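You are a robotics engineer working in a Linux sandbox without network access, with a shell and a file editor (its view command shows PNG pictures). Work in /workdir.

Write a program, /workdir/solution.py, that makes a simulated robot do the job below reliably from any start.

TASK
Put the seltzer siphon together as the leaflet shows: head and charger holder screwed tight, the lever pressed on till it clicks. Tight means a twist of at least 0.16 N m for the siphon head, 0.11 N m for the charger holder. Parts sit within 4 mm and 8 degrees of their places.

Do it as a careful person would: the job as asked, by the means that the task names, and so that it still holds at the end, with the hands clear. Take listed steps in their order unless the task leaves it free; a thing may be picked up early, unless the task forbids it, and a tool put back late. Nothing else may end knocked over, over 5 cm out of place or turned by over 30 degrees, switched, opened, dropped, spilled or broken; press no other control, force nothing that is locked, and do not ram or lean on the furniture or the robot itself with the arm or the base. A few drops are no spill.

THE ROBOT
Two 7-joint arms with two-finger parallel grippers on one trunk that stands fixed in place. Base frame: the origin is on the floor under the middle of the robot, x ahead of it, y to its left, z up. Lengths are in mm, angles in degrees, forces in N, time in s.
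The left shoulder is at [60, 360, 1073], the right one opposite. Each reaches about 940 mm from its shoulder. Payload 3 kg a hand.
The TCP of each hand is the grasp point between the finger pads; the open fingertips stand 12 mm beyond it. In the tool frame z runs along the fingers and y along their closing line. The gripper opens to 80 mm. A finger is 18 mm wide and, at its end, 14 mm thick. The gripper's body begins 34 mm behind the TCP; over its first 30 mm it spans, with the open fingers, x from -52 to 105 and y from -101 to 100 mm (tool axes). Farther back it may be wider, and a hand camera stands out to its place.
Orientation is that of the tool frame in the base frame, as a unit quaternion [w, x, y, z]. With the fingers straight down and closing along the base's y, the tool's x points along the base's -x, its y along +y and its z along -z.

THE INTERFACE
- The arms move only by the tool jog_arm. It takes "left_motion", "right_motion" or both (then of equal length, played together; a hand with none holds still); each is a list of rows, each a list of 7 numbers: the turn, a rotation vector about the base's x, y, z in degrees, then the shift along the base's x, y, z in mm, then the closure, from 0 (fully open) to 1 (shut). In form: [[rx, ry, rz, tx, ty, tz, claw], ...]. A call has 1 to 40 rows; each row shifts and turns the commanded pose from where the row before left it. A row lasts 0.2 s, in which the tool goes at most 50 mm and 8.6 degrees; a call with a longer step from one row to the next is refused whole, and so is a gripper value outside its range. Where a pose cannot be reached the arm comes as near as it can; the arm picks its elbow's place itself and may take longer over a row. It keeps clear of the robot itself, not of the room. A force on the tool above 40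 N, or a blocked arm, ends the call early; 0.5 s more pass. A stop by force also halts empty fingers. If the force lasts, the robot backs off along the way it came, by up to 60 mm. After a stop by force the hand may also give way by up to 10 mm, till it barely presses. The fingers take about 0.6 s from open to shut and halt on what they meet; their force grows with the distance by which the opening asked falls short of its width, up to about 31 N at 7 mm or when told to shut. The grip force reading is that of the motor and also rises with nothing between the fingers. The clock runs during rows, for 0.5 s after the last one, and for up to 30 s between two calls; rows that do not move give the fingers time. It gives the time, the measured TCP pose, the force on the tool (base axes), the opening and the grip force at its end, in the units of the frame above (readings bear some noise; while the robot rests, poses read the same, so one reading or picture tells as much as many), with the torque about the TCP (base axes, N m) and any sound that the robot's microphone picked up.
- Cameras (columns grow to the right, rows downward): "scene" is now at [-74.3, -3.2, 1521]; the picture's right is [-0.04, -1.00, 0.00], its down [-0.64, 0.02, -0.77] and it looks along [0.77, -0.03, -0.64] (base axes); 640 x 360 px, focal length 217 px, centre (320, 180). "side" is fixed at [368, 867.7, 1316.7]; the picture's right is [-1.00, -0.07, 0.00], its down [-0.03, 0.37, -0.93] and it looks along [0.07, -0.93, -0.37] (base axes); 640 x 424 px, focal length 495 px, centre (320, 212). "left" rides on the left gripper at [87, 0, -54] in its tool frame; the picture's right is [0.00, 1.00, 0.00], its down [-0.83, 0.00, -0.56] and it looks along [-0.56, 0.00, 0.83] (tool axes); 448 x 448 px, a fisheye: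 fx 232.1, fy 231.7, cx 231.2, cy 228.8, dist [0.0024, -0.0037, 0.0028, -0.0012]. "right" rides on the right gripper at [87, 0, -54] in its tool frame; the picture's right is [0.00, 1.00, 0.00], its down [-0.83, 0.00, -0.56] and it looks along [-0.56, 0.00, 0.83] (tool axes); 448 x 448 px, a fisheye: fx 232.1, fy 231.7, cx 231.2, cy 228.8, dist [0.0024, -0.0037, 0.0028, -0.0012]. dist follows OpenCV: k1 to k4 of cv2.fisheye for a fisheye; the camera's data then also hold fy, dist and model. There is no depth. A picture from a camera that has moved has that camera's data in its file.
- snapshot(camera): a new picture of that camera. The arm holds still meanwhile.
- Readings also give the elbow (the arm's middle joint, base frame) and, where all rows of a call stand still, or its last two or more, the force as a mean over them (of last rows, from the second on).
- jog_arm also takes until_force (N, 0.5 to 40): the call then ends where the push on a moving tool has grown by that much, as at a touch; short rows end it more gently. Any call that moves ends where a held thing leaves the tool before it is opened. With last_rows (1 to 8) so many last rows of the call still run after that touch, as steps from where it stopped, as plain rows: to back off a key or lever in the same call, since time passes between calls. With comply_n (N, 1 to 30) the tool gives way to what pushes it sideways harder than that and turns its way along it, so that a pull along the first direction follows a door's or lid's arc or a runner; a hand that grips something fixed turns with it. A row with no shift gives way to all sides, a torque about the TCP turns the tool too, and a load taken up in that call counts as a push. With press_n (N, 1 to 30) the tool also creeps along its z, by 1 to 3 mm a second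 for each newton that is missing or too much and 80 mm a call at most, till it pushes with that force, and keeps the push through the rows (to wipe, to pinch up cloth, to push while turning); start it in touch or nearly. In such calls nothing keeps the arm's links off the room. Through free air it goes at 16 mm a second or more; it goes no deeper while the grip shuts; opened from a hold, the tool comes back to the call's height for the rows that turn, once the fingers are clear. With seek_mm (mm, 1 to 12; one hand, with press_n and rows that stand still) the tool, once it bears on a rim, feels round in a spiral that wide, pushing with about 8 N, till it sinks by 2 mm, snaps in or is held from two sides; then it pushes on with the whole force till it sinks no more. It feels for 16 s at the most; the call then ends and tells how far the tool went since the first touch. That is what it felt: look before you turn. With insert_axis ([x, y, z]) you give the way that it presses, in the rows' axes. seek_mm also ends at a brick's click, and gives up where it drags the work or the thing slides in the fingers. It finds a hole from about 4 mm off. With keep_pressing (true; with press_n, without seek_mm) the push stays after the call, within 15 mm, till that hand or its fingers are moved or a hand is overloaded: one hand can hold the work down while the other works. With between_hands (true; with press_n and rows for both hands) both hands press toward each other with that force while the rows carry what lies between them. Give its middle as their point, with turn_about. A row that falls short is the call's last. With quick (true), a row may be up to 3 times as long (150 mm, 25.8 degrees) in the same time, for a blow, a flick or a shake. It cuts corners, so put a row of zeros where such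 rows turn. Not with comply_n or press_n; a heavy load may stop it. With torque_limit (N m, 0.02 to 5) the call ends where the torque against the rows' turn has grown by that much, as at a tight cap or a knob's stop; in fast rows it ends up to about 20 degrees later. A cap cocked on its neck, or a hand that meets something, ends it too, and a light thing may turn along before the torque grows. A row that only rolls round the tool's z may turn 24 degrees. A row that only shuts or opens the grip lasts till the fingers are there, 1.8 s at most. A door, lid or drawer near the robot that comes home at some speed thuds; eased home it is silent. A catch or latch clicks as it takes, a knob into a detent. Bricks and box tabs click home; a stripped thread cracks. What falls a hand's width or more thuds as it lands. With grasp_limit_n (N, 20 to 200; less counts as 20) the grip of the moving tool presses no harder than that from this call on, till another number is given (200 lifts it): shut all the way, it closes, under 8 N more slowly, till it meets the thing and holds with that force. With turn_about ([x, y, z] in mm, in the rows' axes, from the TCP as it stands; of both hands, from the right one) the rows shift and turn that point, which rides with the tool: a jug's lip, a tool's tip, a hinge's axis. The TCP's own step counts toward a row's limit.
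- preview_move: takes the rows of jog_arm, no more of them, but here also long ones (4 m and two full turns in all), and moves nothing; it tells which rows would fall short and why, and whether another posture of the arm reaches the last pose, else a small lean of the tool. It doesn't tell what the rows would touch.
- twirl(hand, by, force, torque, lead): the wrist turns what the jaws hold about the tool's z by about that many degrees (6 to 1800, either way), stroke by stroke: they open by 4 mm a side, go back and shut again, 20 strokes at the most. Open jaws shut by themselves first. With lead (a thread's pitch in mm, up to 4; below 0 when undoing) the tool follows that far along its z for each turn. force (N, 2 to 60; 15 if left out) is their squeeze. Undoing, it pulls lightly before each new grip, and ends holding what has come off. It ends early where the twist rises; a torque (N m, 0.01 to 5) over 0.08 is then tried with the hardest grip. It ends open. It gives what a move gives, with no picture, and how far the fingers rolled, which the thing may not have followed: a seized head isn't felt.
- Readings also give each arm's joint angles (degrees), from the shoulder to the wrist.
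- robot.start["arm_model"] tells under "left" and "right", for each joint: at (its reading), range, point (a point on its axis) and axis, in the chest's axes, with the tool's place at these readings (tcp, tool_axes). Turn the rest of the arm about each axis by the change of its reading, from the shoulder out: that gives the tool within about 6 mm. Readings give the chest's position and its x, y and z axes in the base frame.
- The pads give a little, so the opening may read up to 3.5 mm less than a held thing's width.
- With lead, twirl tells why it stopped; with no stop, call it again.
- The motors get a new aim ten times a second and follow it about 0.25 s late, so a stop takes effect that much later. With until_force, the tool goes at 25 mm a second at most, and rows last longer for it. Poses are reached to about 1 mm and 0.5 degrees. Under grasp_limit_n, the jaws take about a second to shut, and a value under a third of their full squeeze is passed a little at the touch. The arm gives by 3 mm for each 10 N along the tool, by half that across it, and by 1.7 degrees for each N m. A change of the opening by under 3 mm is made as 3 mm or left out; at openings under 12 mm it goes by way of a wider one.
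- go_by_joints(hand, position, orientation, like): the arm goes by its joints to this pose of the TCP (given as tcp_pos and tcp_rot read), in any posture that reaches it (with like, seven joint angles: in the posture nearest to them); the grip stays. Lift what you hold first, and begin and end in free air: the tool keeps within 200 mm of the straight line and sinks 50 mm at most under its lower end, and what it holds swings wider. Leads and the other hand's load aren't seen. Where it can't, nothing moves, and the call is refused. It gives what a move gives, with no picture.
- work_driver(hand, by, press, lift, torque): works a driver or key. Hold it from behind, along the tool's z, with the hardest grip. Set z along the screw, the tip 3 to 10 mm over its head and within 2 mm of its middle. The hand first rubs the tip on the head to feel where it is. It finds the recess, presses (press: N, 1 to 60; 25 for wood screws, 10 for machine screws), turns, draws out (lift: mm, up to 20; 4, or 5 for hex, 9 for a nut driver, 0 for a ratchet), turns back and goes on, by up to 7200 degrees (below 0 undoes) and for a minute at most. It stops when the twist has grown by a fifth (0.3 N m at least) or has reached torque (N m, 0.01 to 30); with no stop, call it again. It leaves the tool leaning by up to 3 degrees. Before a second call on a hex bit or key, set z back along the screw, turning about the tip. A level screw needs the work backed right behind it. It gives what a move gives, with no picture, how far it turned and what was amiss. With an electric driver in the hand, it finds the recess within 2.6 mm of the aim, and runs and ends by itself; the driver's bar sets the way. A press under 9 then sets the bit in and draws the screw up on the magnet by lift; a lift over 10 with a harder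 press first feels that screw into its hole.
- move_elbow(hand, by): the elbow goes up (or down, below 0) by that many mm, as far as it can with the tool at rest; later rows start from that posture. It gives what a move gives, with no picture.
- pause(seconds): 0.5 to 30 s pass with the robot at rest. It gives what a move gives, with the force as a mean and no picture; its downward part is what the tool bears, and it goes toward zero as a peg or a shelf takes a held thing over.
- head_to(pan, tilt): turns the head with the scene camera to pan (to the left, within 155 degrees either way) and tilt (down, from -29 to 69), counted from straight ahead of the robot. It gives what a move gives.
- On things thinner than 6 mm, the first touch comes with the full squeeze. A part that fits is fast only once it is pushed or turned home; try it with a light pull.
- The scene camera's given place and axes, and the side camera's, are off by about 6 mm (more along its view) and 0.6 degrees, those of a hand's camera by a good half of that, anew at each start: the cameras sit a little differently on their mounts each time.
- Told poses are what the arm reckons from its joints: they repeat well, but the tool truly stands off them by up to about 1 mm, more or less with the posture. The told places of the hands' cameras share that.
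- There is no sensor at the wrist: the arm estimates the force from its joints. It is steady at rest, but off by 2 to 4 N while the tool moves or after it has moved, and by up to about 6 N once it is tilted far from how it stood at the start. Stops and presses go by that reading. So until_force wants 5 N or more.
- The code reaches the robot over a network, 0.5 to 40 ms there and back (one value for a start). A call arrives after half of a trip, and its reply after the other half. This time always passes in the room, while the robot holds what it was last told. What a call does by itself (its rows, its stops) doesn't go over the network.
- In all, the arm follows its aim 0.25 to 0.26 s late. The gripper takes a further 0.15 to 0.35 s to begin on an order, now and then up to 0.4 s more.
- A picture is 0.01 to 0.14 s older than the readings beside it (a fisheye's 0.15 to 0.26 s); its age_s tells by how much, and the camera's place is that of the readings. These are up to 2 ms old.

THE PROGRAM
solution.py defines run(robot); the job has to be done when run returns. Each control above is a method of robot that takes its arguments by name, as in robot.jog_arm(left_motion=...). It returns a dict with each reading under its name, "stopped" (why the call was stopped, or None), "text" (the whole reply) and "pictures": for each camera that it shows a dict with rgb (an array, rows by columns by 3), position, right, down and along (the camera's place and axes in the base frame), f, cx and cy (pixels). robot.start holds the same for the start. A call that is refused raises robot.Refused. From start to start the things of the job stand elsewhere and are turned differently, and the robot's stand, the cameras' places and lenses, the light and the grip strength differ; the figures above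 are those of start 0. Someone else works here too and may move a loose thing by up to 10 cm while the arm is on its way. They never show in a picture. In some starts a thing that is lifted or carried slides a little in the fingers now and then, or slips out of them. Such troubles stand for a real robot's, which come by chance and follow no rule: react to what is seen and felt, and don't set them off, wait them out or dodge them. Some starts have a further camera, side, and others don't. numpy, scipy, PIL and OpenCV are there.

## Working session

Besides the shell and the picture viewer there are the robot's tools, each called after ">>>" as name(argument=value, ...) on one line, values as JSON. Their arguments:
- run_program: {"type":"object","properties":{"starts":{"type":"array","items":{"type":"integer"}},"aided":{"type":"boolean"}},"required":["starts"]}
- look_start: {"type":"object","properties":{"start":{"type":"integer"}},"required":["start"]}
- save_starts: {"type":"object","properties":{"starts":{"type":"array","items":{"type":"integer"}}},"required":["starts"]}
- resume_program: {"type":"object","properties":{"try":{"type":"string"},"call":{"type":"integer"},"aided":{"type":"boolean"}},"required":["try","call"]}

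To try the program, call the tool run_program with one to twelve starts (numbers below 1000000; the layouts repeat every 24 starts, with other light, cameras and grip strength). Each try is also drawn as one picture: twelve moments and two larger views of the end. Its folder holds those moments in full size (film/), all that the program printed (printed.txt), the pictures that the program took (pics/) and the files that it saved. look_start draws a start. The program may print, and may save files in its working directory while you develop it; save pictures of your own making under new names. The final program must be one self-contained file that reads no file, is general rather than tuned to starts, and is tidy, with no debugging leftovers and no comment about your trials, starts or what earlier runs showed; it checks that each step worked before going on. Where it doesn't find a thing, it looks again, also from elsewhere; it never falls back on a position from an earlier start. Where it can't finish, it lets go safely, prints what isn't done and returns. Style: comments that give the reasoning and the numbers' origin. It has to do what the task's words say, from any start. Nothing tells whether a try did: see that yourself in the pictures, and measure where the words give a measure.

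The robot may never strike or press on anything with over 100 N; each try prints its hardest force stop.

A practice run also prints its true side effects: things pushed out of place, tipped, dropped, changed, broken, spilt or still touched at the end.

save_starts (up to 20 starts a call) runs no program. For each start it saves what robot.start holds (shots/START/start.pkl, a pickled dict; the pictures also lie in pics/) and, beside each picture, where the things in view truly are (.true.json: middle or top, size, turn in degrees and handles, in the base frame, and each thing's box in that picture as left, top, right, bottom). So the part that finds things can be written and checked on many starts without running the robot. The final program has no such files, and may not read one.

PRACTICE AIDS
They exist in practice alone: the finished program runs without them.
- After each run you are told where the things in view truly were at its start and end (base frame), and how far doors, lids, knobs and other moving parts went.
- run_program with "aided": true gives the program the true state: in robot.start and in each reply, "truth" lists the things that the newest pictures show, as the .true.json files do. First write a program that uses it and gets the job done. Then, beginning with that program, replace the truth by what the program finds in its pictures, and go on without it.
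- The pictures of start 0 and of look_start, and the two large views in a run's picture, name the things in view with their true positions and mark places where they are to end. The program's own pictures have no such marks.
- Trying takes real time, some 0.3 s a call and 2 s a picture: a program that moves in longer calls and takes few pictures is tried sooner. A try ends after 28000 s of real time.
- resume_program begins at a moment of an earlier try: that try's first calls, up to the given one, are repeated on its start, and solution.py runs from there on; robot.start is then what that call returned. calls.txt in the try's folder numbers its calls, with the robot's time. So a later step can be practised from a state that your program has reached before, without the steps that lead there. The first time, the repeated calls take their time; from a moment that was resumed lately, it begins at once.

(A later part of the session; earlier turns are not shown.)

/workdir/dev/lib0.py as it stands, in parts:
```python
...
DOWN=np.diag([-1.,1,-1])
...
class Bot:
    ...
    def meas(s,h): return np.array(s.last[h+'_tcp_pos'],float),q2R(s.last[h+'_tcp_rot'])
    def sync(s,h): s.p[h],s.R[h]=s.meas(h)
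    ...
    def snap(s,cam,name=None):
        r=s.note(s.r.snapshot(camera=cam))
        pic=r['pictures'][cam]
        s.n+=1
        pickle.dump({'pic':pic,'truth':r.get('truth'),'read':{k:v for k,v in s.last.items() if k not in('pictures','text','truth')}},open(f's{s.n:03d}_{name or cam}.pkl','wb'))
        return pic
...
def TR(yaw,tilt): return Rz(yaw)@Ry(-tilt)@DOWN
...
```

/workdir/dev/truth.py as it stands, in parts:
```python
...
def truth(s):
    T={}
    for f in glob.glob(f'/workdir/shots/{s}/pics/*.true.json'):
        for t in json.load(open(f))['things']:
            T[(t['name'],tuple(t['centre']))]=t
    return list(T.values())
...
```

```bash
cd /workdir
cat > dev/e16.py <<'E'
def run(robot):
    b=Bot(robot); log=[]
    def go(h,p=None,R=None,**k):
        q=b.last[h+'_joint angles']; a=b.meas(h); b.go(h,p,R,**k); log.append((h,q,a,b.meas(h),b.last[h+'_joint angles'],b.last[h+'_elbow'])); 
        if np.linalg.norm(b.meas(h)[0]-b.p[h])>3: b.sync(h)
    for h,s in (('left',1),('right',-1)):
        go(h,[600,300*s,1020],TR(0,-30),op=0,hold=4); b.snap(h,'cal'+h)
        go(h,op=80,hold=6); b.snap(h,'cal'+h)
    for h,pts in (('left',[(600,0),(730,130),(600,270)]),('right',[(730,-130),(600,-250),(740,-380),(600,-500)])):
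        for x,y in pts:
            go(h,[x,y,1050],TR(0,0 if x<700 else -8),hold=2); b.snap(h,'sur'+h)
    rng=np.random.default_rng(int(robot.start['left_tcp_pos'][0]*10))
    go('left',[450,450,1150],DOWN)
    for i in range(8):
        yaw=rng.uniform(-50,120); 
        go('right',[rng.uniform(520,760),rng.uniform(-400,0),rng.uniform(1060,1120)],TR(yaw,rng.uniform(-30,45)))
    pickle.dump((robot.start['arm_model'],log),open('joints.pkl','wb'))
E
cat dev/lib0.py dev/e16.py > solution.py
```

```text
(no output)
```

>>> run_program(starts=[24,26,28,29,32,33,34,41], aided=true)

```text
start 24: the program ran to its end; ended at 51 s after 31 calls; force stops 0; side effects: none; picture: runs/022_start24/film.png
truly, at the start (base frame, mm): siphon body middle [806.0, -127.0, 819.0], turned 88.0 degrees; neck sleeve middle [830.0, 164.0, 779.0], turned -88.0 degrees; red seal middle [718.0, -38.0, 752.0], turned -102.0 degrees; riser tube middle [831.0, 109.0, 825.0], turned -88.0 degrees; soda charger middle [701.0, 162.0, 762.0], turned -98.0 degrees; siphon head middle [845.0, -272.0, 762.0], turned 6.0 degrees; siphon lever middle [708.0, -306.0, 738.0], turned -167.0 degrees; charger holder middle [841.0, -32.0, 746.0], turned 176.0 degrees; drying peg middle [718.0, -38.0, 743.0], turned -102.0 degrees; gold-rimmed coupe middle [785.0, 305.0, 774.0], turned -90.0 degrees; drying block middle [831.0, 109.0, 750.0], turned -88.0 degrees
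truly, at the end (base frame, mm): siphon body middle [806.0, -127.0, 819.0], turned 88.0 degrees; neck sleeve middle [830.0, 164.0, 779.0], turned -88.0 degrees; red seal middle [718.0, -38.0, 752.0], turned -102.0 degrees; riser tube middle [831.0, 109.0, 825.0], turned -88.0 degrees; soda charger middle [701.0, 162.0, 762.0], turned -98.0 degrees; siphon head middle [845.0, -272.0, 762.0], turned 6.0 degrees; siphon lever middle [708.0, -306.0, 738.0], turned -167.0 degrees; charger holder middle [841.0, -32.0, 746.0], turned 176.0 degrees; dark shelf ring middle [710.0, -650.0, 747.0], turned -90.0 degrees; shelf rest middle [710.0, -650.0, 736.0], turned -90.0 degrees; gold-rimmed coupe middle [685.0, 495.0, 774.0], turned -90.0 degrees; gold-rimmed coupe middle [685.0, 400.0, 774.0], turned -90.0 degrees

start 26: the program ran to its end; ended at 49 s after 31 calls; force stops 0; side effects: none; picture: runs/022_start26/film.png
truly, at the start (base frame, mm): siphon body middle [597.0, -19.0, 819.0], turned -67.0 degrees; neck sleeve middle [845.0, 64.0, 779.0], turned -102.0 degrees; red seal middle [726.0, 55.0, 752.0], turned -76.0 degrees; riser tube middle [835.0, 9.0, 825.0], turned -102.0 degrees; soda charger middle [676.0, -172.0, 762.0], turned -17.0 degrees; siphon head middle [724.0, -83.0, 762.0], turned -166.0 degrees; siphon lever middle [817.0, -146.0, 738.0], turned 74.0 degrees; charger holder middle [788.0, -219.0, 746.0], turned 162.0 degrees; gold-rimmed coupe middle [735.0, 305.0, 774.0], turned -90.0 degrees; drying peg middle [726.0, 55.0, 743.0], turned -76.0 degrees; gold-rimmed coupe middle [635.0, 400.0, 774.0], turned -90.0 degrees; gold-rimmed coupe middle [735.0, 400.0, 774.0], turned -90.0 degrees; drying block middle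 [834.0, 10.0, 750.0], turned -102.0 degrees; gold-rimmed coupe middle [635.0, 495.0, 774.0], turned -90.0 degrees
truly, at the end (base frame, mm): siphon body middle [597.0, -19.0, 819.0], turned -67.0 degrees; neck sleeve middle [845.0, 64.0, 779.0], turned -102.0 degrees; red seal middle [726.0, 55.0, 752.0], turned -76.0 degrees; riser tube middle [835.0, 9.0, 825.0], turned -102.0 degrees; soda charger middle [676.0, -172.0, 762.0], turned -17.0 degrees; siphon head middle [724.0, -83.0, 762.0], turned -166.0 degrees; siphon lever middle [817.0, -146.0, 738.0], turned 74.0 degrees; charger holder middle [788.0, -219.0, 746.0], turned 162.0 degrees; drying peg middle [726.0, 55.0, 743.0], turned -76.0 degrees; gold-rimmed coupe middle [635.0, 495.0, 774.0], turned -90.0 degrees; gold-rimmed coupe middle [635.0, 400.0, 774.0], turned -90.0 degrees

start 28: the program ran to its end; ended at 49 s after 31 calls; force stops 0; side effects: none; picture: runs/022_start28/film.png
truly, at the start (base frame, mm): siphon body middle [752.0, -95.0, 819.0], turned 120.0 degrees; neck sleeve middle [854.0, 127.0, 779.0], turned -106.0 degrees; red seal middle [646.0, 36.0, 752.0], turned -121.0 degrees; riser tube middle [839.0, 74.0, 825.0], turned -106.0 degrees; soda charger middle [580.0, -49.0, 762.0], turned 50.0 degrees; siphon head middle [779.0, -313.0, 762.0], turned -134.0 degrees; siphon lever middle [600.0, -270.0, 738.0], turned 10.0 degrees; charger holder middle [601.0, -121.0, 746.0], turned -49.0 degrees; gold-rimmed coupe middle [735.0, 305.0, 774.0], turned -90.0 degrees; drying peg middle [646.0, 36.0, 743.0], turned -121.0 degrees; gold-rimmed coupe middle [635.0, 400.0, 774.0], turned -90.0 degrees; gold-rimmed coupe middle [735.0, 400.0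, 774.0], turned -90.0 degrees; drying block middle [839.0, 74.0, 750.0], turned -106.0 degrees; gold-rimmed coupe middle [635.0, 495.0, 774.0], turned -90.0 degrees; gold-rimmed coupe middle [835.0, 400.0, 774.0], turned -90.0 degrees; gold-rimmed coupe middle [735.0, 495.0, 774.0], turned -90.0 degrees
truly, at the end (base frame, mm): siphon body middle [752.0, -95.0, 819.0], turned 120.0 degrees; neck sleeve middle [854.0, 127.0, 779.0], turned -106.0 degrees; red seal middle [646.0, 36.0, 752.0], turned -121.0 degrees; riser tube middle [839.0, 74.0, 825.0], turned -106.0 degrees; soda charger middle [580.0, -49.0, 762.0], turned 50.0 degrees; siphon head middle [779.0, -313.0, 762.0], turned -134.0 degrees; siphon lever middle [600.0, -270.0, 738.0], turned 10.0 degrees; charger holder middle [601.0, -121.0, 746.0], turned -49.0 degrees; gold-rimmed coupe middle [635.0, 495.0, 774.0], turned -90.0 degrees; gold-rimmed coupe middle [635.0, 400.0, 774.0], turned -90.0 degrees

start 29: the program ran to its end; ended at 48 s after 31 calls; force stops 0; side effects: none; picture: runs/022_start29/film.png
truly, at the start (base frame, mm): siphon body middle [765.0, -4.0, 819.0], turned -49.0 degrees; neck sleeve middle [766.0, 212.0, 779.0], turned -67.0 degrees; red seal middle [662.0, 47.0, 752.0], turned -117.0 degrees; riser tube middle [788.0, 162.0, 825.0], turned -67.0 degrees; soda charger middle [823.0, -91.0, 762.0], turned -166.0 degrees; siphon head middle [651.0, -91.0, 762.0], turned -178.0 degrees; siphon lever middle [687.0, 148.0, 738.0], turned -61.0 degrees; charger holder middle [766.0, -146.0, 746.0], turned -75.0 degrees; gold-rimmed coupe middle [735.0, 405.0, 774.0], turned -90.0 degrees; drying peg middle [662.0, 47.0, 743.0], turned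 -117.0 degrees; drying block middle [788.0, 162.0, 750.0], turned -67.0 degrees; gold-rimmed coupe middle [635.0, 500.0, 774.0], turned -90.0 degrees; gold-rimmed coupe middle [735.0, 500.0, 774.0], turned -90.0 degrees
truly, at the end (base frame, mm): siphon body middle [765.0, -4.0, 819.0], turned -49.0 degrees; neck sleeve middle [766.0, 212.0, 779.0], turned -67.0 degrees; red seal middle [662.0, 47.0, 752.0], turned -117.0 degrees; riser tube middle [788.0, 162.0, 825.0], turned -67.0 degrees; soda charger middle [823.0, -91.0, 762.0], turned -166.0 degrees; siphon head middle [651.0, -91.0, 762.0], turned -178.0 degrees; siphon lever middle [687.0, 148.0, 738.0], turned -61.0 degrees; charger holder middle [766.0, -146.0, 746.0], turned -75.0 degrees; drying peg middle [662.0, 47.0, 743.0], turned -117.0 degrees; gold-rimmed coupe middle [635.0, 500.0, 774.0], turned -90.0 degrees; gold-rimmed coupe middle [635.0, 595.0, 774.0], turned -90.0 degrees

start 32: the program ran to its end; ended at 48 s after 31 calls; force stops 0; side effects: none; picture: runs/022_start32/film.png
truly, at the start (base frame, mm): siphon body middle [649.0, -303.0, 819.0], turned 19.0 degrees; neck sleeve middle [768.0, 68.0, 779.0], turned -67.0 degrees; red seal middle [682.0, 49.0, 752.0], turned -84.0 degrees; riser tube middle [789.0, 17.0, 825.0], turned -67.0 degrees; soda charger middle [828.0, 151.0, 762.0], turned -146.0 degrees; siphon head middle [796.0, -276.0, 762.0], turned 94.0 degrees; siphon lever middle [685.0, -160.0, 738.0], turned 66.0 degrees; charger holder middle [776.0, -113.0, 746.0], turned 12.0 degrees; drying peg middle [682.0, 49.0, 743.0], turned -84.0 degrees; drying block middle [790.0, 17.0, 750.0], turned -67.0 degrees; gold-rimmed coupe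 middle [735.0, 355.0, 774.0], turned -90.0 degrees; dark shelf ring middle [660.0, -600.0, 747.0], turned -90.0 degrees; shelf rest middle [660.0, -600.0, 736.0], turned -90.0 degrees; gold-rimmed coupe middle [635.0, 450.0, 774.0], turned -90.0 degrees; gold-rimmed coupe middle [735.0, 450.0, 774.0], turned -90.0 degrees
truly, at the end (base frame, mm): siphon body middle [649.0, -303.0, 819.0], turned 19.0 degrees; neck sleeve middle [768.0, 68.0, 779.0], turned -67.0 degrees; red seal middle [682.0, 49.0, 752.0], turned -84.0 degrees; riser tube middle [789.0, 17.0, 825.0], turned -67.0 degrees; soda charger middle [828.0, 151.0, 762.0], turned -146.0 degrees; siphon head middle [796.0, -276.0, 762.0], turned 94.0 degrees; siphon lever middle [685.0, -160.0, 738.0], turned 66.0 degrees; charger holder middle [776.0, -113.0, 746.0], turned 12.0 degrees; gold-rimmed coupe middle [635.0, 450.0, 774.0], turned -90.0 degrees; gold-rimmed coupe middle [635.0, 545.0, 774.0], turned -90.0 degrees; drying block middle [790.0, 17.0, 750.0], turned -67.0 degrees

start 33: the program ran to its end; ended at 48 s after 31 calls; force stops 0; side effects: none; picture: runs/022_start33/film.png
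truly, at the start (base frame, mm): siphon body middle [613.0, 20.0, 819.0], turned 87.0 degrees; neck sleeve middle [884.0, 193.0, 779.0], turned -100.0 degrees; red seal middle [685.0, 70.0, 752.0], turned -87.0 degrees; riser tube middle [875.0, 138.0, 825.0], turned -100.0 degrees; soda charger middle [735.0, -68.0, 762.0], turned -179.0 degrees; siphon head middle [765.0, -149.0, 762.0], turned 96.0 degrees; siphon lever middle [681.0, -40.0, 738.0], turned 75.0 degrees; charger holder middle [646.0, -170.0, 746.0], turned -37.0 degrees; gold-rimmed coupe middle [735.0, 355.0, 774.0], turned -90.0 degrees; drying peg middle [685.0, 70.0, 743.0], turned -87.0 degrees; gold-rimmed coupe middle [635.0, 450.0, 774.0], turned -90.0 degrees; gold-rimmed coupe middle [735.0, 450.0, 774.0], turned -90.0 degrees; gold-rimmed coupe middle [635.0, 545.0, 774.0], turned -90.0 degrees; drying block middle [874.0, 139.0, 750.0], turned -100.0 degrees; gold-rimmed coupe middle [835.0, 450.0, 774.0], turned -90.0 degrees
truly, at the end (base frame, mm): siphon body middle [613.0, 20.0, 819.0], turned 87.0 degrees; neck sleeve middle [884.0, 193.0, 779.0], turned -100.0 degrees; red seal middle [685.0, 70.0, 752.0], turned -87.0 degrees; riser tube middle [875.0, 138.0, 825.0], turned -100.0 degrees; soda charger middle [735.0, -68.0, 762.0], turned -179.0 degrees; siphon head middle [765.0, -149.0, 762.0], turned 96.0 degrees; siphon lever middle [681.0, -40.0, 738.0], turned 75.0 degrees; charger holder middle [646.0, -170.0, 746.0], turned -37.0 degrees; leaflet middle [1003.0, -220.0, 863.0], turned -104.0 degrees; gold-rimmed coupe middle [635.0, 450.0, 774.0], turned -90.0 degrees; gold-rimmed coupe middle [635.0, 545.0, 774.0], turned -90.0 degrees

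start 34: the program ran to its end; ended at 50 s after 31 calls; force stops 0; side effects: none; picture: runs/022_start34/film.png
truly, at the start (base frame, mm): siphon body middle [792.0, -172.0, 819.0], turned -55.0 degrees; neck sleeve middle [897.0, 142.0, 779.0], turned -87.0 degrees; red seal middle [670.0, 16.0, 752.0], turned -50.0 degrees; riser tube middle [899.0, 87.0, 825.0], turned -87.0 degrees; soda charger middle [806.0, -94.0, 762.0], turned -158.0 degrees; siphon head middle [760.0, -408.0, 762.0], turned 163.0 degrees; siphon lever middle [747.0, -70.0, 738.0], turned -109.0 degrees; charger holder middle [655.0, -269.0, 746.0], turned -66.0 degrees; drying peg middle [670.0, 16.0, 743.0], turned -50.0 degrees; gold-rimmed coupe middle [785.0, 305.0, 774.0], turned -90.0 degrees; gold-rimmed coupe middle [685.0, 400.0, 774.0], turned -90.0 degrees
truly, at the end (base frame, mm): siphon body middle [792.0, -172.0, 819.0], turned -55.0 degrees; neck sleeve middle [897.0, 142.0, 779.0], turned -87.0 degrees; red seal middle [670.0, 16.0, 752.0], turned -50.0 degrees; riser tube middle [899.0, 87.0, 825.0], turned -87.0 degrees; soda charger middle [806.0, -94.0, 762.0], turned -158.0 degrees; siphon head middle [760.0, -408.0, 762.0], turned 163.0 degrees; siphon lever middle [747.0, -70.0, 738.0], turned -109.0 degrees; charger holder middle [655.0, -269.0, 746.0], turned -66.0 degrees; drying peg middle [670.0, 16.0, 743.0], turned -50.0 degrees; gold-rimmed coupe middle [685.0, 495.0, 774.0], turned -90.0 degrees; gold-rimmed coupe middle [685.0, 400.0, 774.0], turned -90.0 degrees

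start 41: the program ran to its end; ended at 52 s after 31 calls; force stops 0; side effects: none; picture: runs/022_start41/film.png
truly, at the start (base frame, mm): siphon body middle [721.0, -8.0, 819.0], turned -86.0 degrees; neck sleeve middle [825.0, -33.0, 779.0], turned -87.0 degrees; red seal middle [672.0, -161.0, 752.0], turned -73.0 degrees; riser tube middle [828.0, -88.0, 825.0], turned -87.0 degrees; soda charger middle [806.0, 62.0, 762.0], turned 103.0 degrees; siphon head middle [800.0, -602.0, 762.0], turned -127.0 degrees; siphon lever middle [766.0, -170.0, 738.0], turned -83.0 degrees; charger holder middle [752.0, -266.0, 746.0], turned -102.0 degrees; drying peg middle [672.0, -161.0, 743.0], turned -73.0 degrees; gold-rimmed coupe middle [635.0, 250.0, 774.0], turned -90.0 degrees; gold-rimmed coupe middle [635.0, 345.0, 774.0], turned -90.0 degrees; gold-rimmed coupe middle [735.0, 250.0, 774.0], turned -90.0 degrees; gold-rimmed coupe middle [735.0, 155.0, 774.0], turned -90.0 degrees; gold-rimmed coupe middle [735.0, 345.0, 774.0], turned -90.0 degrees; drying block middle [828.0, -88.0, 750.0], turned -87.0 degrees; gold-rimmed coupe middle [835.0, 250.0, 774.0], turned -90.0 degrees
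truly, at the end (base frame, mm): siphon body middle [721.0, -8.0, 819.0], turned -86.0 degrees; neck sleeve middle [825.0, -33.0, 779.0], turned -87.0 degrees; red seal middle [672.0, -161.0, 752.0], turned -73.0 degrees; riser tube middle [828.0, -88.0, 825.0], turned -87.0 degrees; soda charger middle [806.0, 62.0, 762.0], turned 103.0 degrees; siphon head middle [800.0, -602.0, 762.0], turned -127.0 degrees; siphon lever middle [766.0, -170.0, 738.0], turned -83.0 degrees; charger holder middle [752.0, -266.0, 746.0], turned -102.0 degrees; drying peg middle [672.0, -161.0, 743.0], turned -73.0 degrees; gold-rimmed coupe middle [635.0, 345.0, 774.0], turned -90.0 degrees
```

```bash
cd /workdir && ls && ls dev && cat dev/lib0.py && cat dev/kin.py && cat dev/geo.py && cat dev/truth.py && cat dev/mont.py
```

```text
dev
pics
runs
shots
solution.py
start0
e1.py
e10.py
e11.py
e12.py
e13.py
e14.py
e15.py
e16.py
e2.py
e3.py
e4.py
e5.py
e6.py
e7.py
e8.py
e9.py
geo.py
kin.py
layouts.png
lib0.py
mont.py
plot_layouts.py
truth.py
v.png
v2.png
import numpy as np, cv2, json, pickle, math
from scipy.spatial.transform import Rotation as Rot

def rv(v): return Rot.from_rotvec(np.radians(np.asarray(v,float))).as_matrix()
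def Rx(a): return rv([a,0,0])
def Ry(a): return rv([0,a,0])
def Rz(a): return rv([0,0,a])
DOWN=np.diag([-1.,1,-1])
def q2R(q): return Rot.from_quat([q[1],q[2],q[3],q[0]]).as_matrix()
def R2q(R):
    q=Rot.from_matrix(R).as_quat(); return [float(q[3]),float(q[0]),float(q[1]),float(q[2])]
def unit(v):
    v=np.asarray(v,float); return v/np.linalg.norm(v)
CAM_P=np.array([87.,0,-54]); CAM_A=unit([-.5635,0,.8261])
class Bot:
    def __init__(s,robot):
        s.r=robot; s.last=robot.start
        s.p={h:np.array(s.last[h+'_tcp_pos'],float) for h in('left','right')}
        s.R={h:q2R(s.last[h+'_tcp_rot']) for h in('left','right')}
        s.claw={h:(1.0 if s.last[h+'_grip_force']>5 else max(0,1-s.last[h+'_opening']/80)) for h in('left','right')}
        s.T={}; s.note(s.last); s.n=0
    def note(s,r):
        if 'left_tcp_pos' in r: s.last=r
        tr=r.get('truth')
        if tr:
            if isinstance(tr,dict): tr=tr.get('things',[])
            for t in tr: s.T[t['name']]=t
        return r
    def meas(s,h): return np.array(s.last[h+'_tcp_pos'],float),q2R(s.last[h+'_tcp_rot'])
    def sync(s,h): s.p[h],s.R[h]=s.meas(h)
    def go(s,h,p=None,R=None,op=None,step=40,astep=7,hold=0,**kw):
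        p=s.p[h] if p is None else np.asarray(p,float); R=s.R[h] if R is None else R
        if op is not None: s.claw[h]=float(np.clip(1-op/80,0,1))
        d=p-s.p[h]; w=np.degrees(Rot.from_matrix(R@s.R[h].T).as_rotvec())
        n=max(1,math.ceil(np.linalg.norm(d)/step),math.ceil(np.linalg.norm(w)/astep))
        rows=[[*map(float,w/n),*map(float,d/n),s.claw[h]]]*n+[[0,0,0,0,0,0,s.claw[h]]]*hold
        for i in range(0,len(rows),40):
            r=s.note(s.r.jog_arm(**{h+'_motion':rows[i:i+40]},**kw))
            if r['stopped']: break
        s.p[h],s.R[h]=p,R
        if r['stopped'] or 'press_n' in kw or 'comply_n' in kw:
            s.sync(h)
        if r['stopped']: print('STOP',r['stopped'])
        return r
    def snap(s,cam,name=None):
        r=s.note(s.r.snapshot(camera=cam))
        pic=r['pictures'][cam]
        s.n+=1
        pickle.dump({'pic':pic,'truth':r.get('truth'),'read':{k:v for k,v in s.last.items() if k not in('pictures','text','truth')}},open(f's{s.n:03d}_{name or cam}.pkl','wb'))
        return pic
    def look(s,h,target,R,dist,**kw):
        cam=np.asarray(target,float)-R@CAM_A*dist
        return s.go(h,cam-R@CAM_P,R,**kw)
    def show(s,h,tag=''):
        l=s.last
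        print(tag,h,'t',l['time'],'pos',l[h+'_tcp_pos'],'cmd',np.round(s.p[h],1),'F',l[h+'_contact_force'],'M',l[h+'_moment'],'op',l[h+'_opening'],'gf',l[h+'_grip_force'],'J',l[h+'_joint angles'])
STD=('time','left_','right_','chest','head pan','left joints','right joints')
def extra(r): return ' | '.join(l for l in r['text'].split('\n') if not l.startswith(STD))
def tr(b,*names):
    b.snap('side')
    for n in names:
        for k,t in b.T.items():
            if n in k: print('  TRUE',k,t['centre'],t['yaw'],t['tilt'],t['foot_top_z'])
def brief(b,h,tag,r=None):
    l=b.last
    print(tag,l['time'],l[h+'_tcp_pos'],'F',l[h+'_contact_force'],'M',l[h+'_moment'],'op',l[h+'_opening'],l[h+'_grip_force'],extra(r or l))
def TR(yaw,tilt): return Rz(yaw)@Ry(-tilt)@DOWN
def V(*a): return np.array(a,float)
import numpy as np, pickle
from lib0 import *
class Arm:
    def __init__(s,m,chest=(0,0,1073)):
        s.q0=np.array(m['at']); s.rng=np.array(m['range']); s.pt=np.array(m['point'])+chest; s.ax=np.array(m['axis']); s.ax/=np.linalg.norm(s.ax,axis=1)[:,None]
        s.tcp=np.array(m['tcp'])+chest; s.R0=np.array(m['tool_axes']).T
    def fk(s,q):
        Rs=Rot.from_rotvec(s.ax*np.radians(q-s.q0)[:,None]).as_matrix()
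        R=np.eye(3); t=np.zeros(3); P=[];A=[]
        for i in range(7):
            P.append(R@s.pt[i]+t); A.append(R@s.ax[i])
            t=t+R@(s.pt[i]-Rs[i]@s.pt[i]); R=R@Rs[i]
        return R@s.tcp+t,R@s.R0,np.array(P),np.array(A)
    def ik(s,p,R,q,m=8,it=80):
        q=np.array(q,float); mid=s.rng.mean(1); half=(s.rng[:,1]-s.rng[:,0])/2
        for k in range(it):
            c,C,P,A=s.fk(q)
            e=np.r_[(p-c)/300,Rot.from_matrix(R@C.T).as_rotvec()]
            J=np.vstack([np.cross(A,c-P).T/300,A.T])
            Ji=J.T@np.linalg.inv(J@J.T+1e-3*np.eye(6))
            dq=np.degrees(Ji@e)+(np.eye(7)-Ji@J)@(-((q-mid)/half)**3*20)*(k<it-10)
            q=np.clip(q+dq*min(1,15/max(1e-9,abs(dq).max())),s.rng[:,0]+m,s.rng[:,1]-m)
        return q,np.linalg.norm(e)*300,P[3]
if __name__=='__main__':
    d=pickle.load(open('/workdir/shots/0/start.pkl','rb'))
    A=Arm(d['arm_model']['left']); rng=np.random.default_rng(0)
    for B in ([600,-30],[633,-67],[720,-72]):
      for flip in (0,180):
        for yaw in (-20,-45,-70,-90,-110):
            R=TR(yaw,90)@Rz(flip); p=V(*B,825); best=None
            for k in range(6):
                q,e,el=A.ik(p,R,[0,40,0,110,rng.uniform(-150,150),40,rng.uniform(-190,100)])
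                mg=np.minimum(q-A.rng[:,0],A.rng[:,1]-q).min()
                if e<1 and (best is None or mg>best[0]): best=(round(mg),q.round(),el.round())
            print(B,flip,yaw,best)
import numpy as np, cv2, pickle
def load(f):
    d=pickle.load(open(f,'rb')); return d
def proj(p,X):
    X=np.asarray(X,float); d=X-p['position']
    x,y,z=d@p['right'],d@p['down'],d@p['along']
    if p.get('model')=='fisheye':
        r=np.hypot(x,y)+1e-9; t=np.arctan2(r,z); k=p['dist']; t2=t*t
        td=t*(1+t2*(k[0]+t2*(k[1]+t2*(k[2]+t2*k[3]))))
        return np.stack([p['cx']+p['f']*td*x/r,p['cy']+p['fy']*td*y/r],-1)
    return np.stack([p['cx']+p['f']*x/z,p['cy']+p['f']*y/z],-1)
def rectify(p,origin,u,v,ur,vr,S,grid=10,gam=0.7):
    """view resampled on the plane origin+a*u+b*v ; b is up"""
    a=np.arange(ur[0],ur[1],1/S); b=np.arange(vr[1],vr[0],-1/S)
    X=np.asarray(origin,float)+a[None,:,None]*np.asarray(u,float)+b[:,None,None]*np.asarray(v,float)
    uv=proj(p,X).astype(np.float32)
    im=cv2.remap(p['rgb'][:,:,::-1].copy(),uv[...,0],uv[...,1],cv2.INTER_CUBIC)
    im=(255*(im/255.)**gam).astype(np.uint8)
    if grid:
        for g in range(int(np.ceil(ur[0]/grid))*grid,int(ur[1]),grid):
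            x=int((g-ur[0])*S); cv2.putText(im,str(g),(x-8,im.shape[0]-3),0,.35,(0,255,255))
            for h in range(int(np.ceil(vr[0]/grid))*grid,int(vr[1]),grid):
                y=int((vr[1]-h)*S); cv2.drawMarker(im,(x,y),(0,255,0),0,5)
        for h in range(int(np.ceil(vr[0]/grid))*grid,int(vr[1]),grid):
            cv2.putText(im,str(h),(0,int((vr[1]-h)*S)+4),0,.35,(0,255,255))
    return im
def side(p,c,ur,vr,S=7,**k):
    d=np.array([c[0],c[1],0])-np.array([*p['position'][:2],0]); d/=np.linalg.norm(d)
    return rectify(p,[c[0],c[1],730],[d[1],-d[0],0],[0,0,1],ur,vr,S,**k)
def hcat(ims):
    H=max(i.shape[0] for i in ims); return np.hstack([cv2.copyMakeBorder(i,0,H-i.shape[0],0,2,0) for i in ims])
def vcat(ims):
    W=max(i.shape[1] for i in ims); return np.vstack([cv2.copyMakeBorder(i,0,2,0,W-i.shape[1],0) for i in ims])
import json,glob,pickle
def truth(s):
    T={}
    for f in glob.glob(f'/workdir/shots/{s}/pics/*.true.json'):
        for t in json.load(open(f))['things']:
            T[(t['name'],tuple(t['centre']))]=t
    return list(T.values())
if __name__=='__main__':
    for s in range(24):
        d=pickle.load(open(f'/workdir/shots/{s}/start.pkl','rb'))
        print('==',s,d['left_tcp_pos'],d['right_tcp_pos'],d['chest position'],list(d['pictures']),d['pictures']['scene']['f'],d['pictures']['left']['f'], d['pictures']['scene']['position'])
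        for t in sorted(truth(s),key=lambda t:t['name']):
            if 'coupe' in t['name']: continue
            print('   ',t['name'],[int(v) for v in t['centre']],[int(v) for v in t['size']],t['yaw'],t['tilt'],t['foot_top_z'],{k:v for k,v in t.items() if k not in('name','centre','size','yaw','tilt','foot_top_z','box')} or '')
import sys,cv2,numpy as np,pickle,os
# usage: mont.py out scale cols [rot] [crop=l,t,r,b] files...
out,scale,cols=sys.argv[1],float(sys.argv[2]),int(sys.argv[3]); fs=sys.argv[4:]
rot=False; crop=None; gam=1
while fs[0]=='rot' or fs[0].startswith(('crop=','gam=')):
    if fs[0]=='rot': rot=True
    elif fs[0].startswith('gam='): gam=float(fs[0][4:])
    else: crop=list(map(int,fs[0][5:].split(',')))
    fs=fs[1:]
ims=[]
for f in fs:
    im=cv2.imread(f) if f.endswith('png') else pickle.load(open(f,'rb'))['pic']['rgb'][:,:,::-1].copy()
    if rot and im.shape[0]==448: im=im[::-1,::-1]
    if crop: im=im[crop[1]:crop[3],crop[0]:crop[2]]
    im=cv2.resize(im,None,fx=scale,fy=scale,interpolation=cv2.INTER_CUBIC if scale>1 else cv2.INTER_AREA)
    if gam!=1: im=(255*(im/255.)**gam).astype(np.uint8)
    cv2.putText(im,'/'.join(f.split('/')[-2:])[-34:],(3,14),0,.45,(0,255,255)); ims.append(im)
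H=max(i.shape[0] for i in ims); W=max(i.shape[1] for i in ims)
ims=[cv2.copyMakeBorder(i,0,H-i.shape[0],0,W-i.shape[1],0) for i in ims]
while len(ims)%cols: ims.append(np.zeros_like(ims[0]))
cv2.imwrite(out,np.vstack([np.hstack(ims[i:i+cols]) for i in range(0,len(ims),cols)]))
```

```bash
cd /workdir && cat dev/e16.py && ls runs && ls runs/022_start24 && python3 -c "
import sys; sys.path.insert(0,'dev')
from truth import truth
import json
for t in truth(0): print(t)
"
```

```text
def run(robot):
    b=Bot(robot); log=[]
    def go(h,p=None,R=None,**k):
        q=b.last[h+'_joint angles']; a=b.meas(h); b.go(h,p,R,**k); log.append((h,q,a,b.meas(h),b.last[h+'_joint angles'],b.last[h+'_elbow'])); 
        if np.linalg.norm(b.meas(h)[0]-b.p[h])>3: b.sync(h)
    for h,s in (('left',1),('right',-1)):
        go(h,[600,300*s,1020],TR(0,-30),op=0,hold=4); b.snap(h,'cal'+h)
        go(h,op=80,hold=6); b.snap(h,'cal'+h)
    for h,pts in (('left',[(600,0),(730,130),(600,270)]),('right',[(730,-130),(600,-250),(740,-380),(600,-500)])):
        for x,y in pts:
            go(h,[x,y,1050],TR(0,0 if x<700 else -8),hold=2); b.snap(h,'sur'+h)
    rng=np.random.default_rng(int(robot.start['left_tcp_pos'][0]*10))
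    go('left',[450,450,1150],DOWN)
    for i in range(8):
        yaw=rng.uniform(-50,120); 
        go('right',[rng.uniform(520,760),rng.uniform(-400,0),rng.uniform(1060,1120)],TR(yaw,rng.uniform(-30,45)))
    pickle.dump((robot.start['arm_model'],log),open('joints.pkl','wb'))
002_start1
004_start0
005_start1
006_start1
007_start12
008_start12
009_start12
010_start12
011_start12
012_start12
013_start12
014_start12
015_start12
016_start12
017_start12
018_start12
019_start12
020_start12
021_start12
022_start24
022_start26
022_start28
022_start29
022_start32
022_start33
022_start34
022_start41
calls.txt
film
film.png
joints.pkl
pics
printed.txt
s001_calleft.pkl
s002_calleft.pkl
s003_calright.pkl
s004_calright.pkl
s005_surleft.pkl
s006_surleft.pkl
s007_surleft.pkl
s008_surright.pkl
s009_surright.pkl
s010_surright.pkl
s011_surright.pkl
solution.py
{'name': 'siphon body', 'centre': [806.0, -127.0, 819.0], 'size': [62.0, 62.0, 178.0], 'yaw': 88.0, 'tilt': 0, 'foot_top_z': [730.0, 908.0], 'box': [84, 234, 137, 306]}
{'name': 'neck sleeve', 'centre': [830.0, 164.0, 779.0], 'size': [33.0, 33.0, 59.0], 'yaw': -88.0, 'tilt': 0, 'foot_top_z': [750.0, 809.0], 'box': [230, 258, 245, 281]}
{'name': 'red seal', 'centre': [718.0, -38.0, 752.0], 'size': [33.0, 33.0, 5.0], 'yaw': -102.0, 'tilt': 0, 'foot_top_z': [750.0, 755.0], 'box': [137, 211, 152, 225]}
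{'name': 'riser tube', 'centre': [831.0, 109.0, 825.0], 'size': [27.0, 27.0, 178.0], 'yaw': -88.0, 'tilt': 0, 'foot_top_z': [736.0, 914.0], 'box': [202, 262, 218, 317]}
{'name': 'soda charger', 'centre': [701.0, 162.0, 762.0], 'size': [18.0, 18.0, 65.0], 'yaw': -98.0, 'tilt': 0, 'foot_top_z': [730.0, 795.0], 'box': [232, 204, 243, 225]}
{'name': 'siphon head', 'centre': [845.0, -272.0, 762.0], 'size': [86.0, 76.0, 64.0], 'yaw': 6.0, 'tilt': 0, 'foot_top_z': [730.0, 794.0], 'box': [63, 240, 89, 271]}
{'name': 'siphon lever', 'centre': [708.0, -306.0, 738.0], 'size': [62.0, 19.0, 17.0], 'yaw': -167.0, 'tilt': 0, 'foot_top_z': [730.0, 747.0], 'box': [48, 201, 65, 224]}
{'name': 'charger holder', 'centre': [841.0, -32.0, 746.0], 'size': [32.0, 32.0, 58.0], 'yaw': 176.0, 'tilt': 90, 'foot_top_z': [730.0, 762.0], 'box': [151, 247, 165, 271]}
{'name': 'gold-rimmed coupe', 'centre': [785.0, 305.0, 774.0], 'size': [62.0, 62.0, 88.0], 'yaw': -90.0, 'tilt': 0, 'foot_top_z': [730.0, 818.0], 'box': [285, 229, 320, 274]}
{'name': 'gold-rimmed coupe', 'centre': [685.0, 400.0, 774.0], 'size': [62.0, 62.0, 88.0], 'yaw': -90.0, 'tilt': 0, 'foot_top_z': [730.0, 818.0], 'box': [332, 190, 373, 235]}
```

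```bash
cd /workdir && python3 dev/mont.py dev/v.png 1 4 rot runs/022_start24/s00{1,2,5,6,7,8,9}*.pkl runs/022_start24/s010*.pkl runs/022_start24/s011*.pkl runs/022_start41/s00{1,2,8}*.pkl
```

```text
(no output)
```

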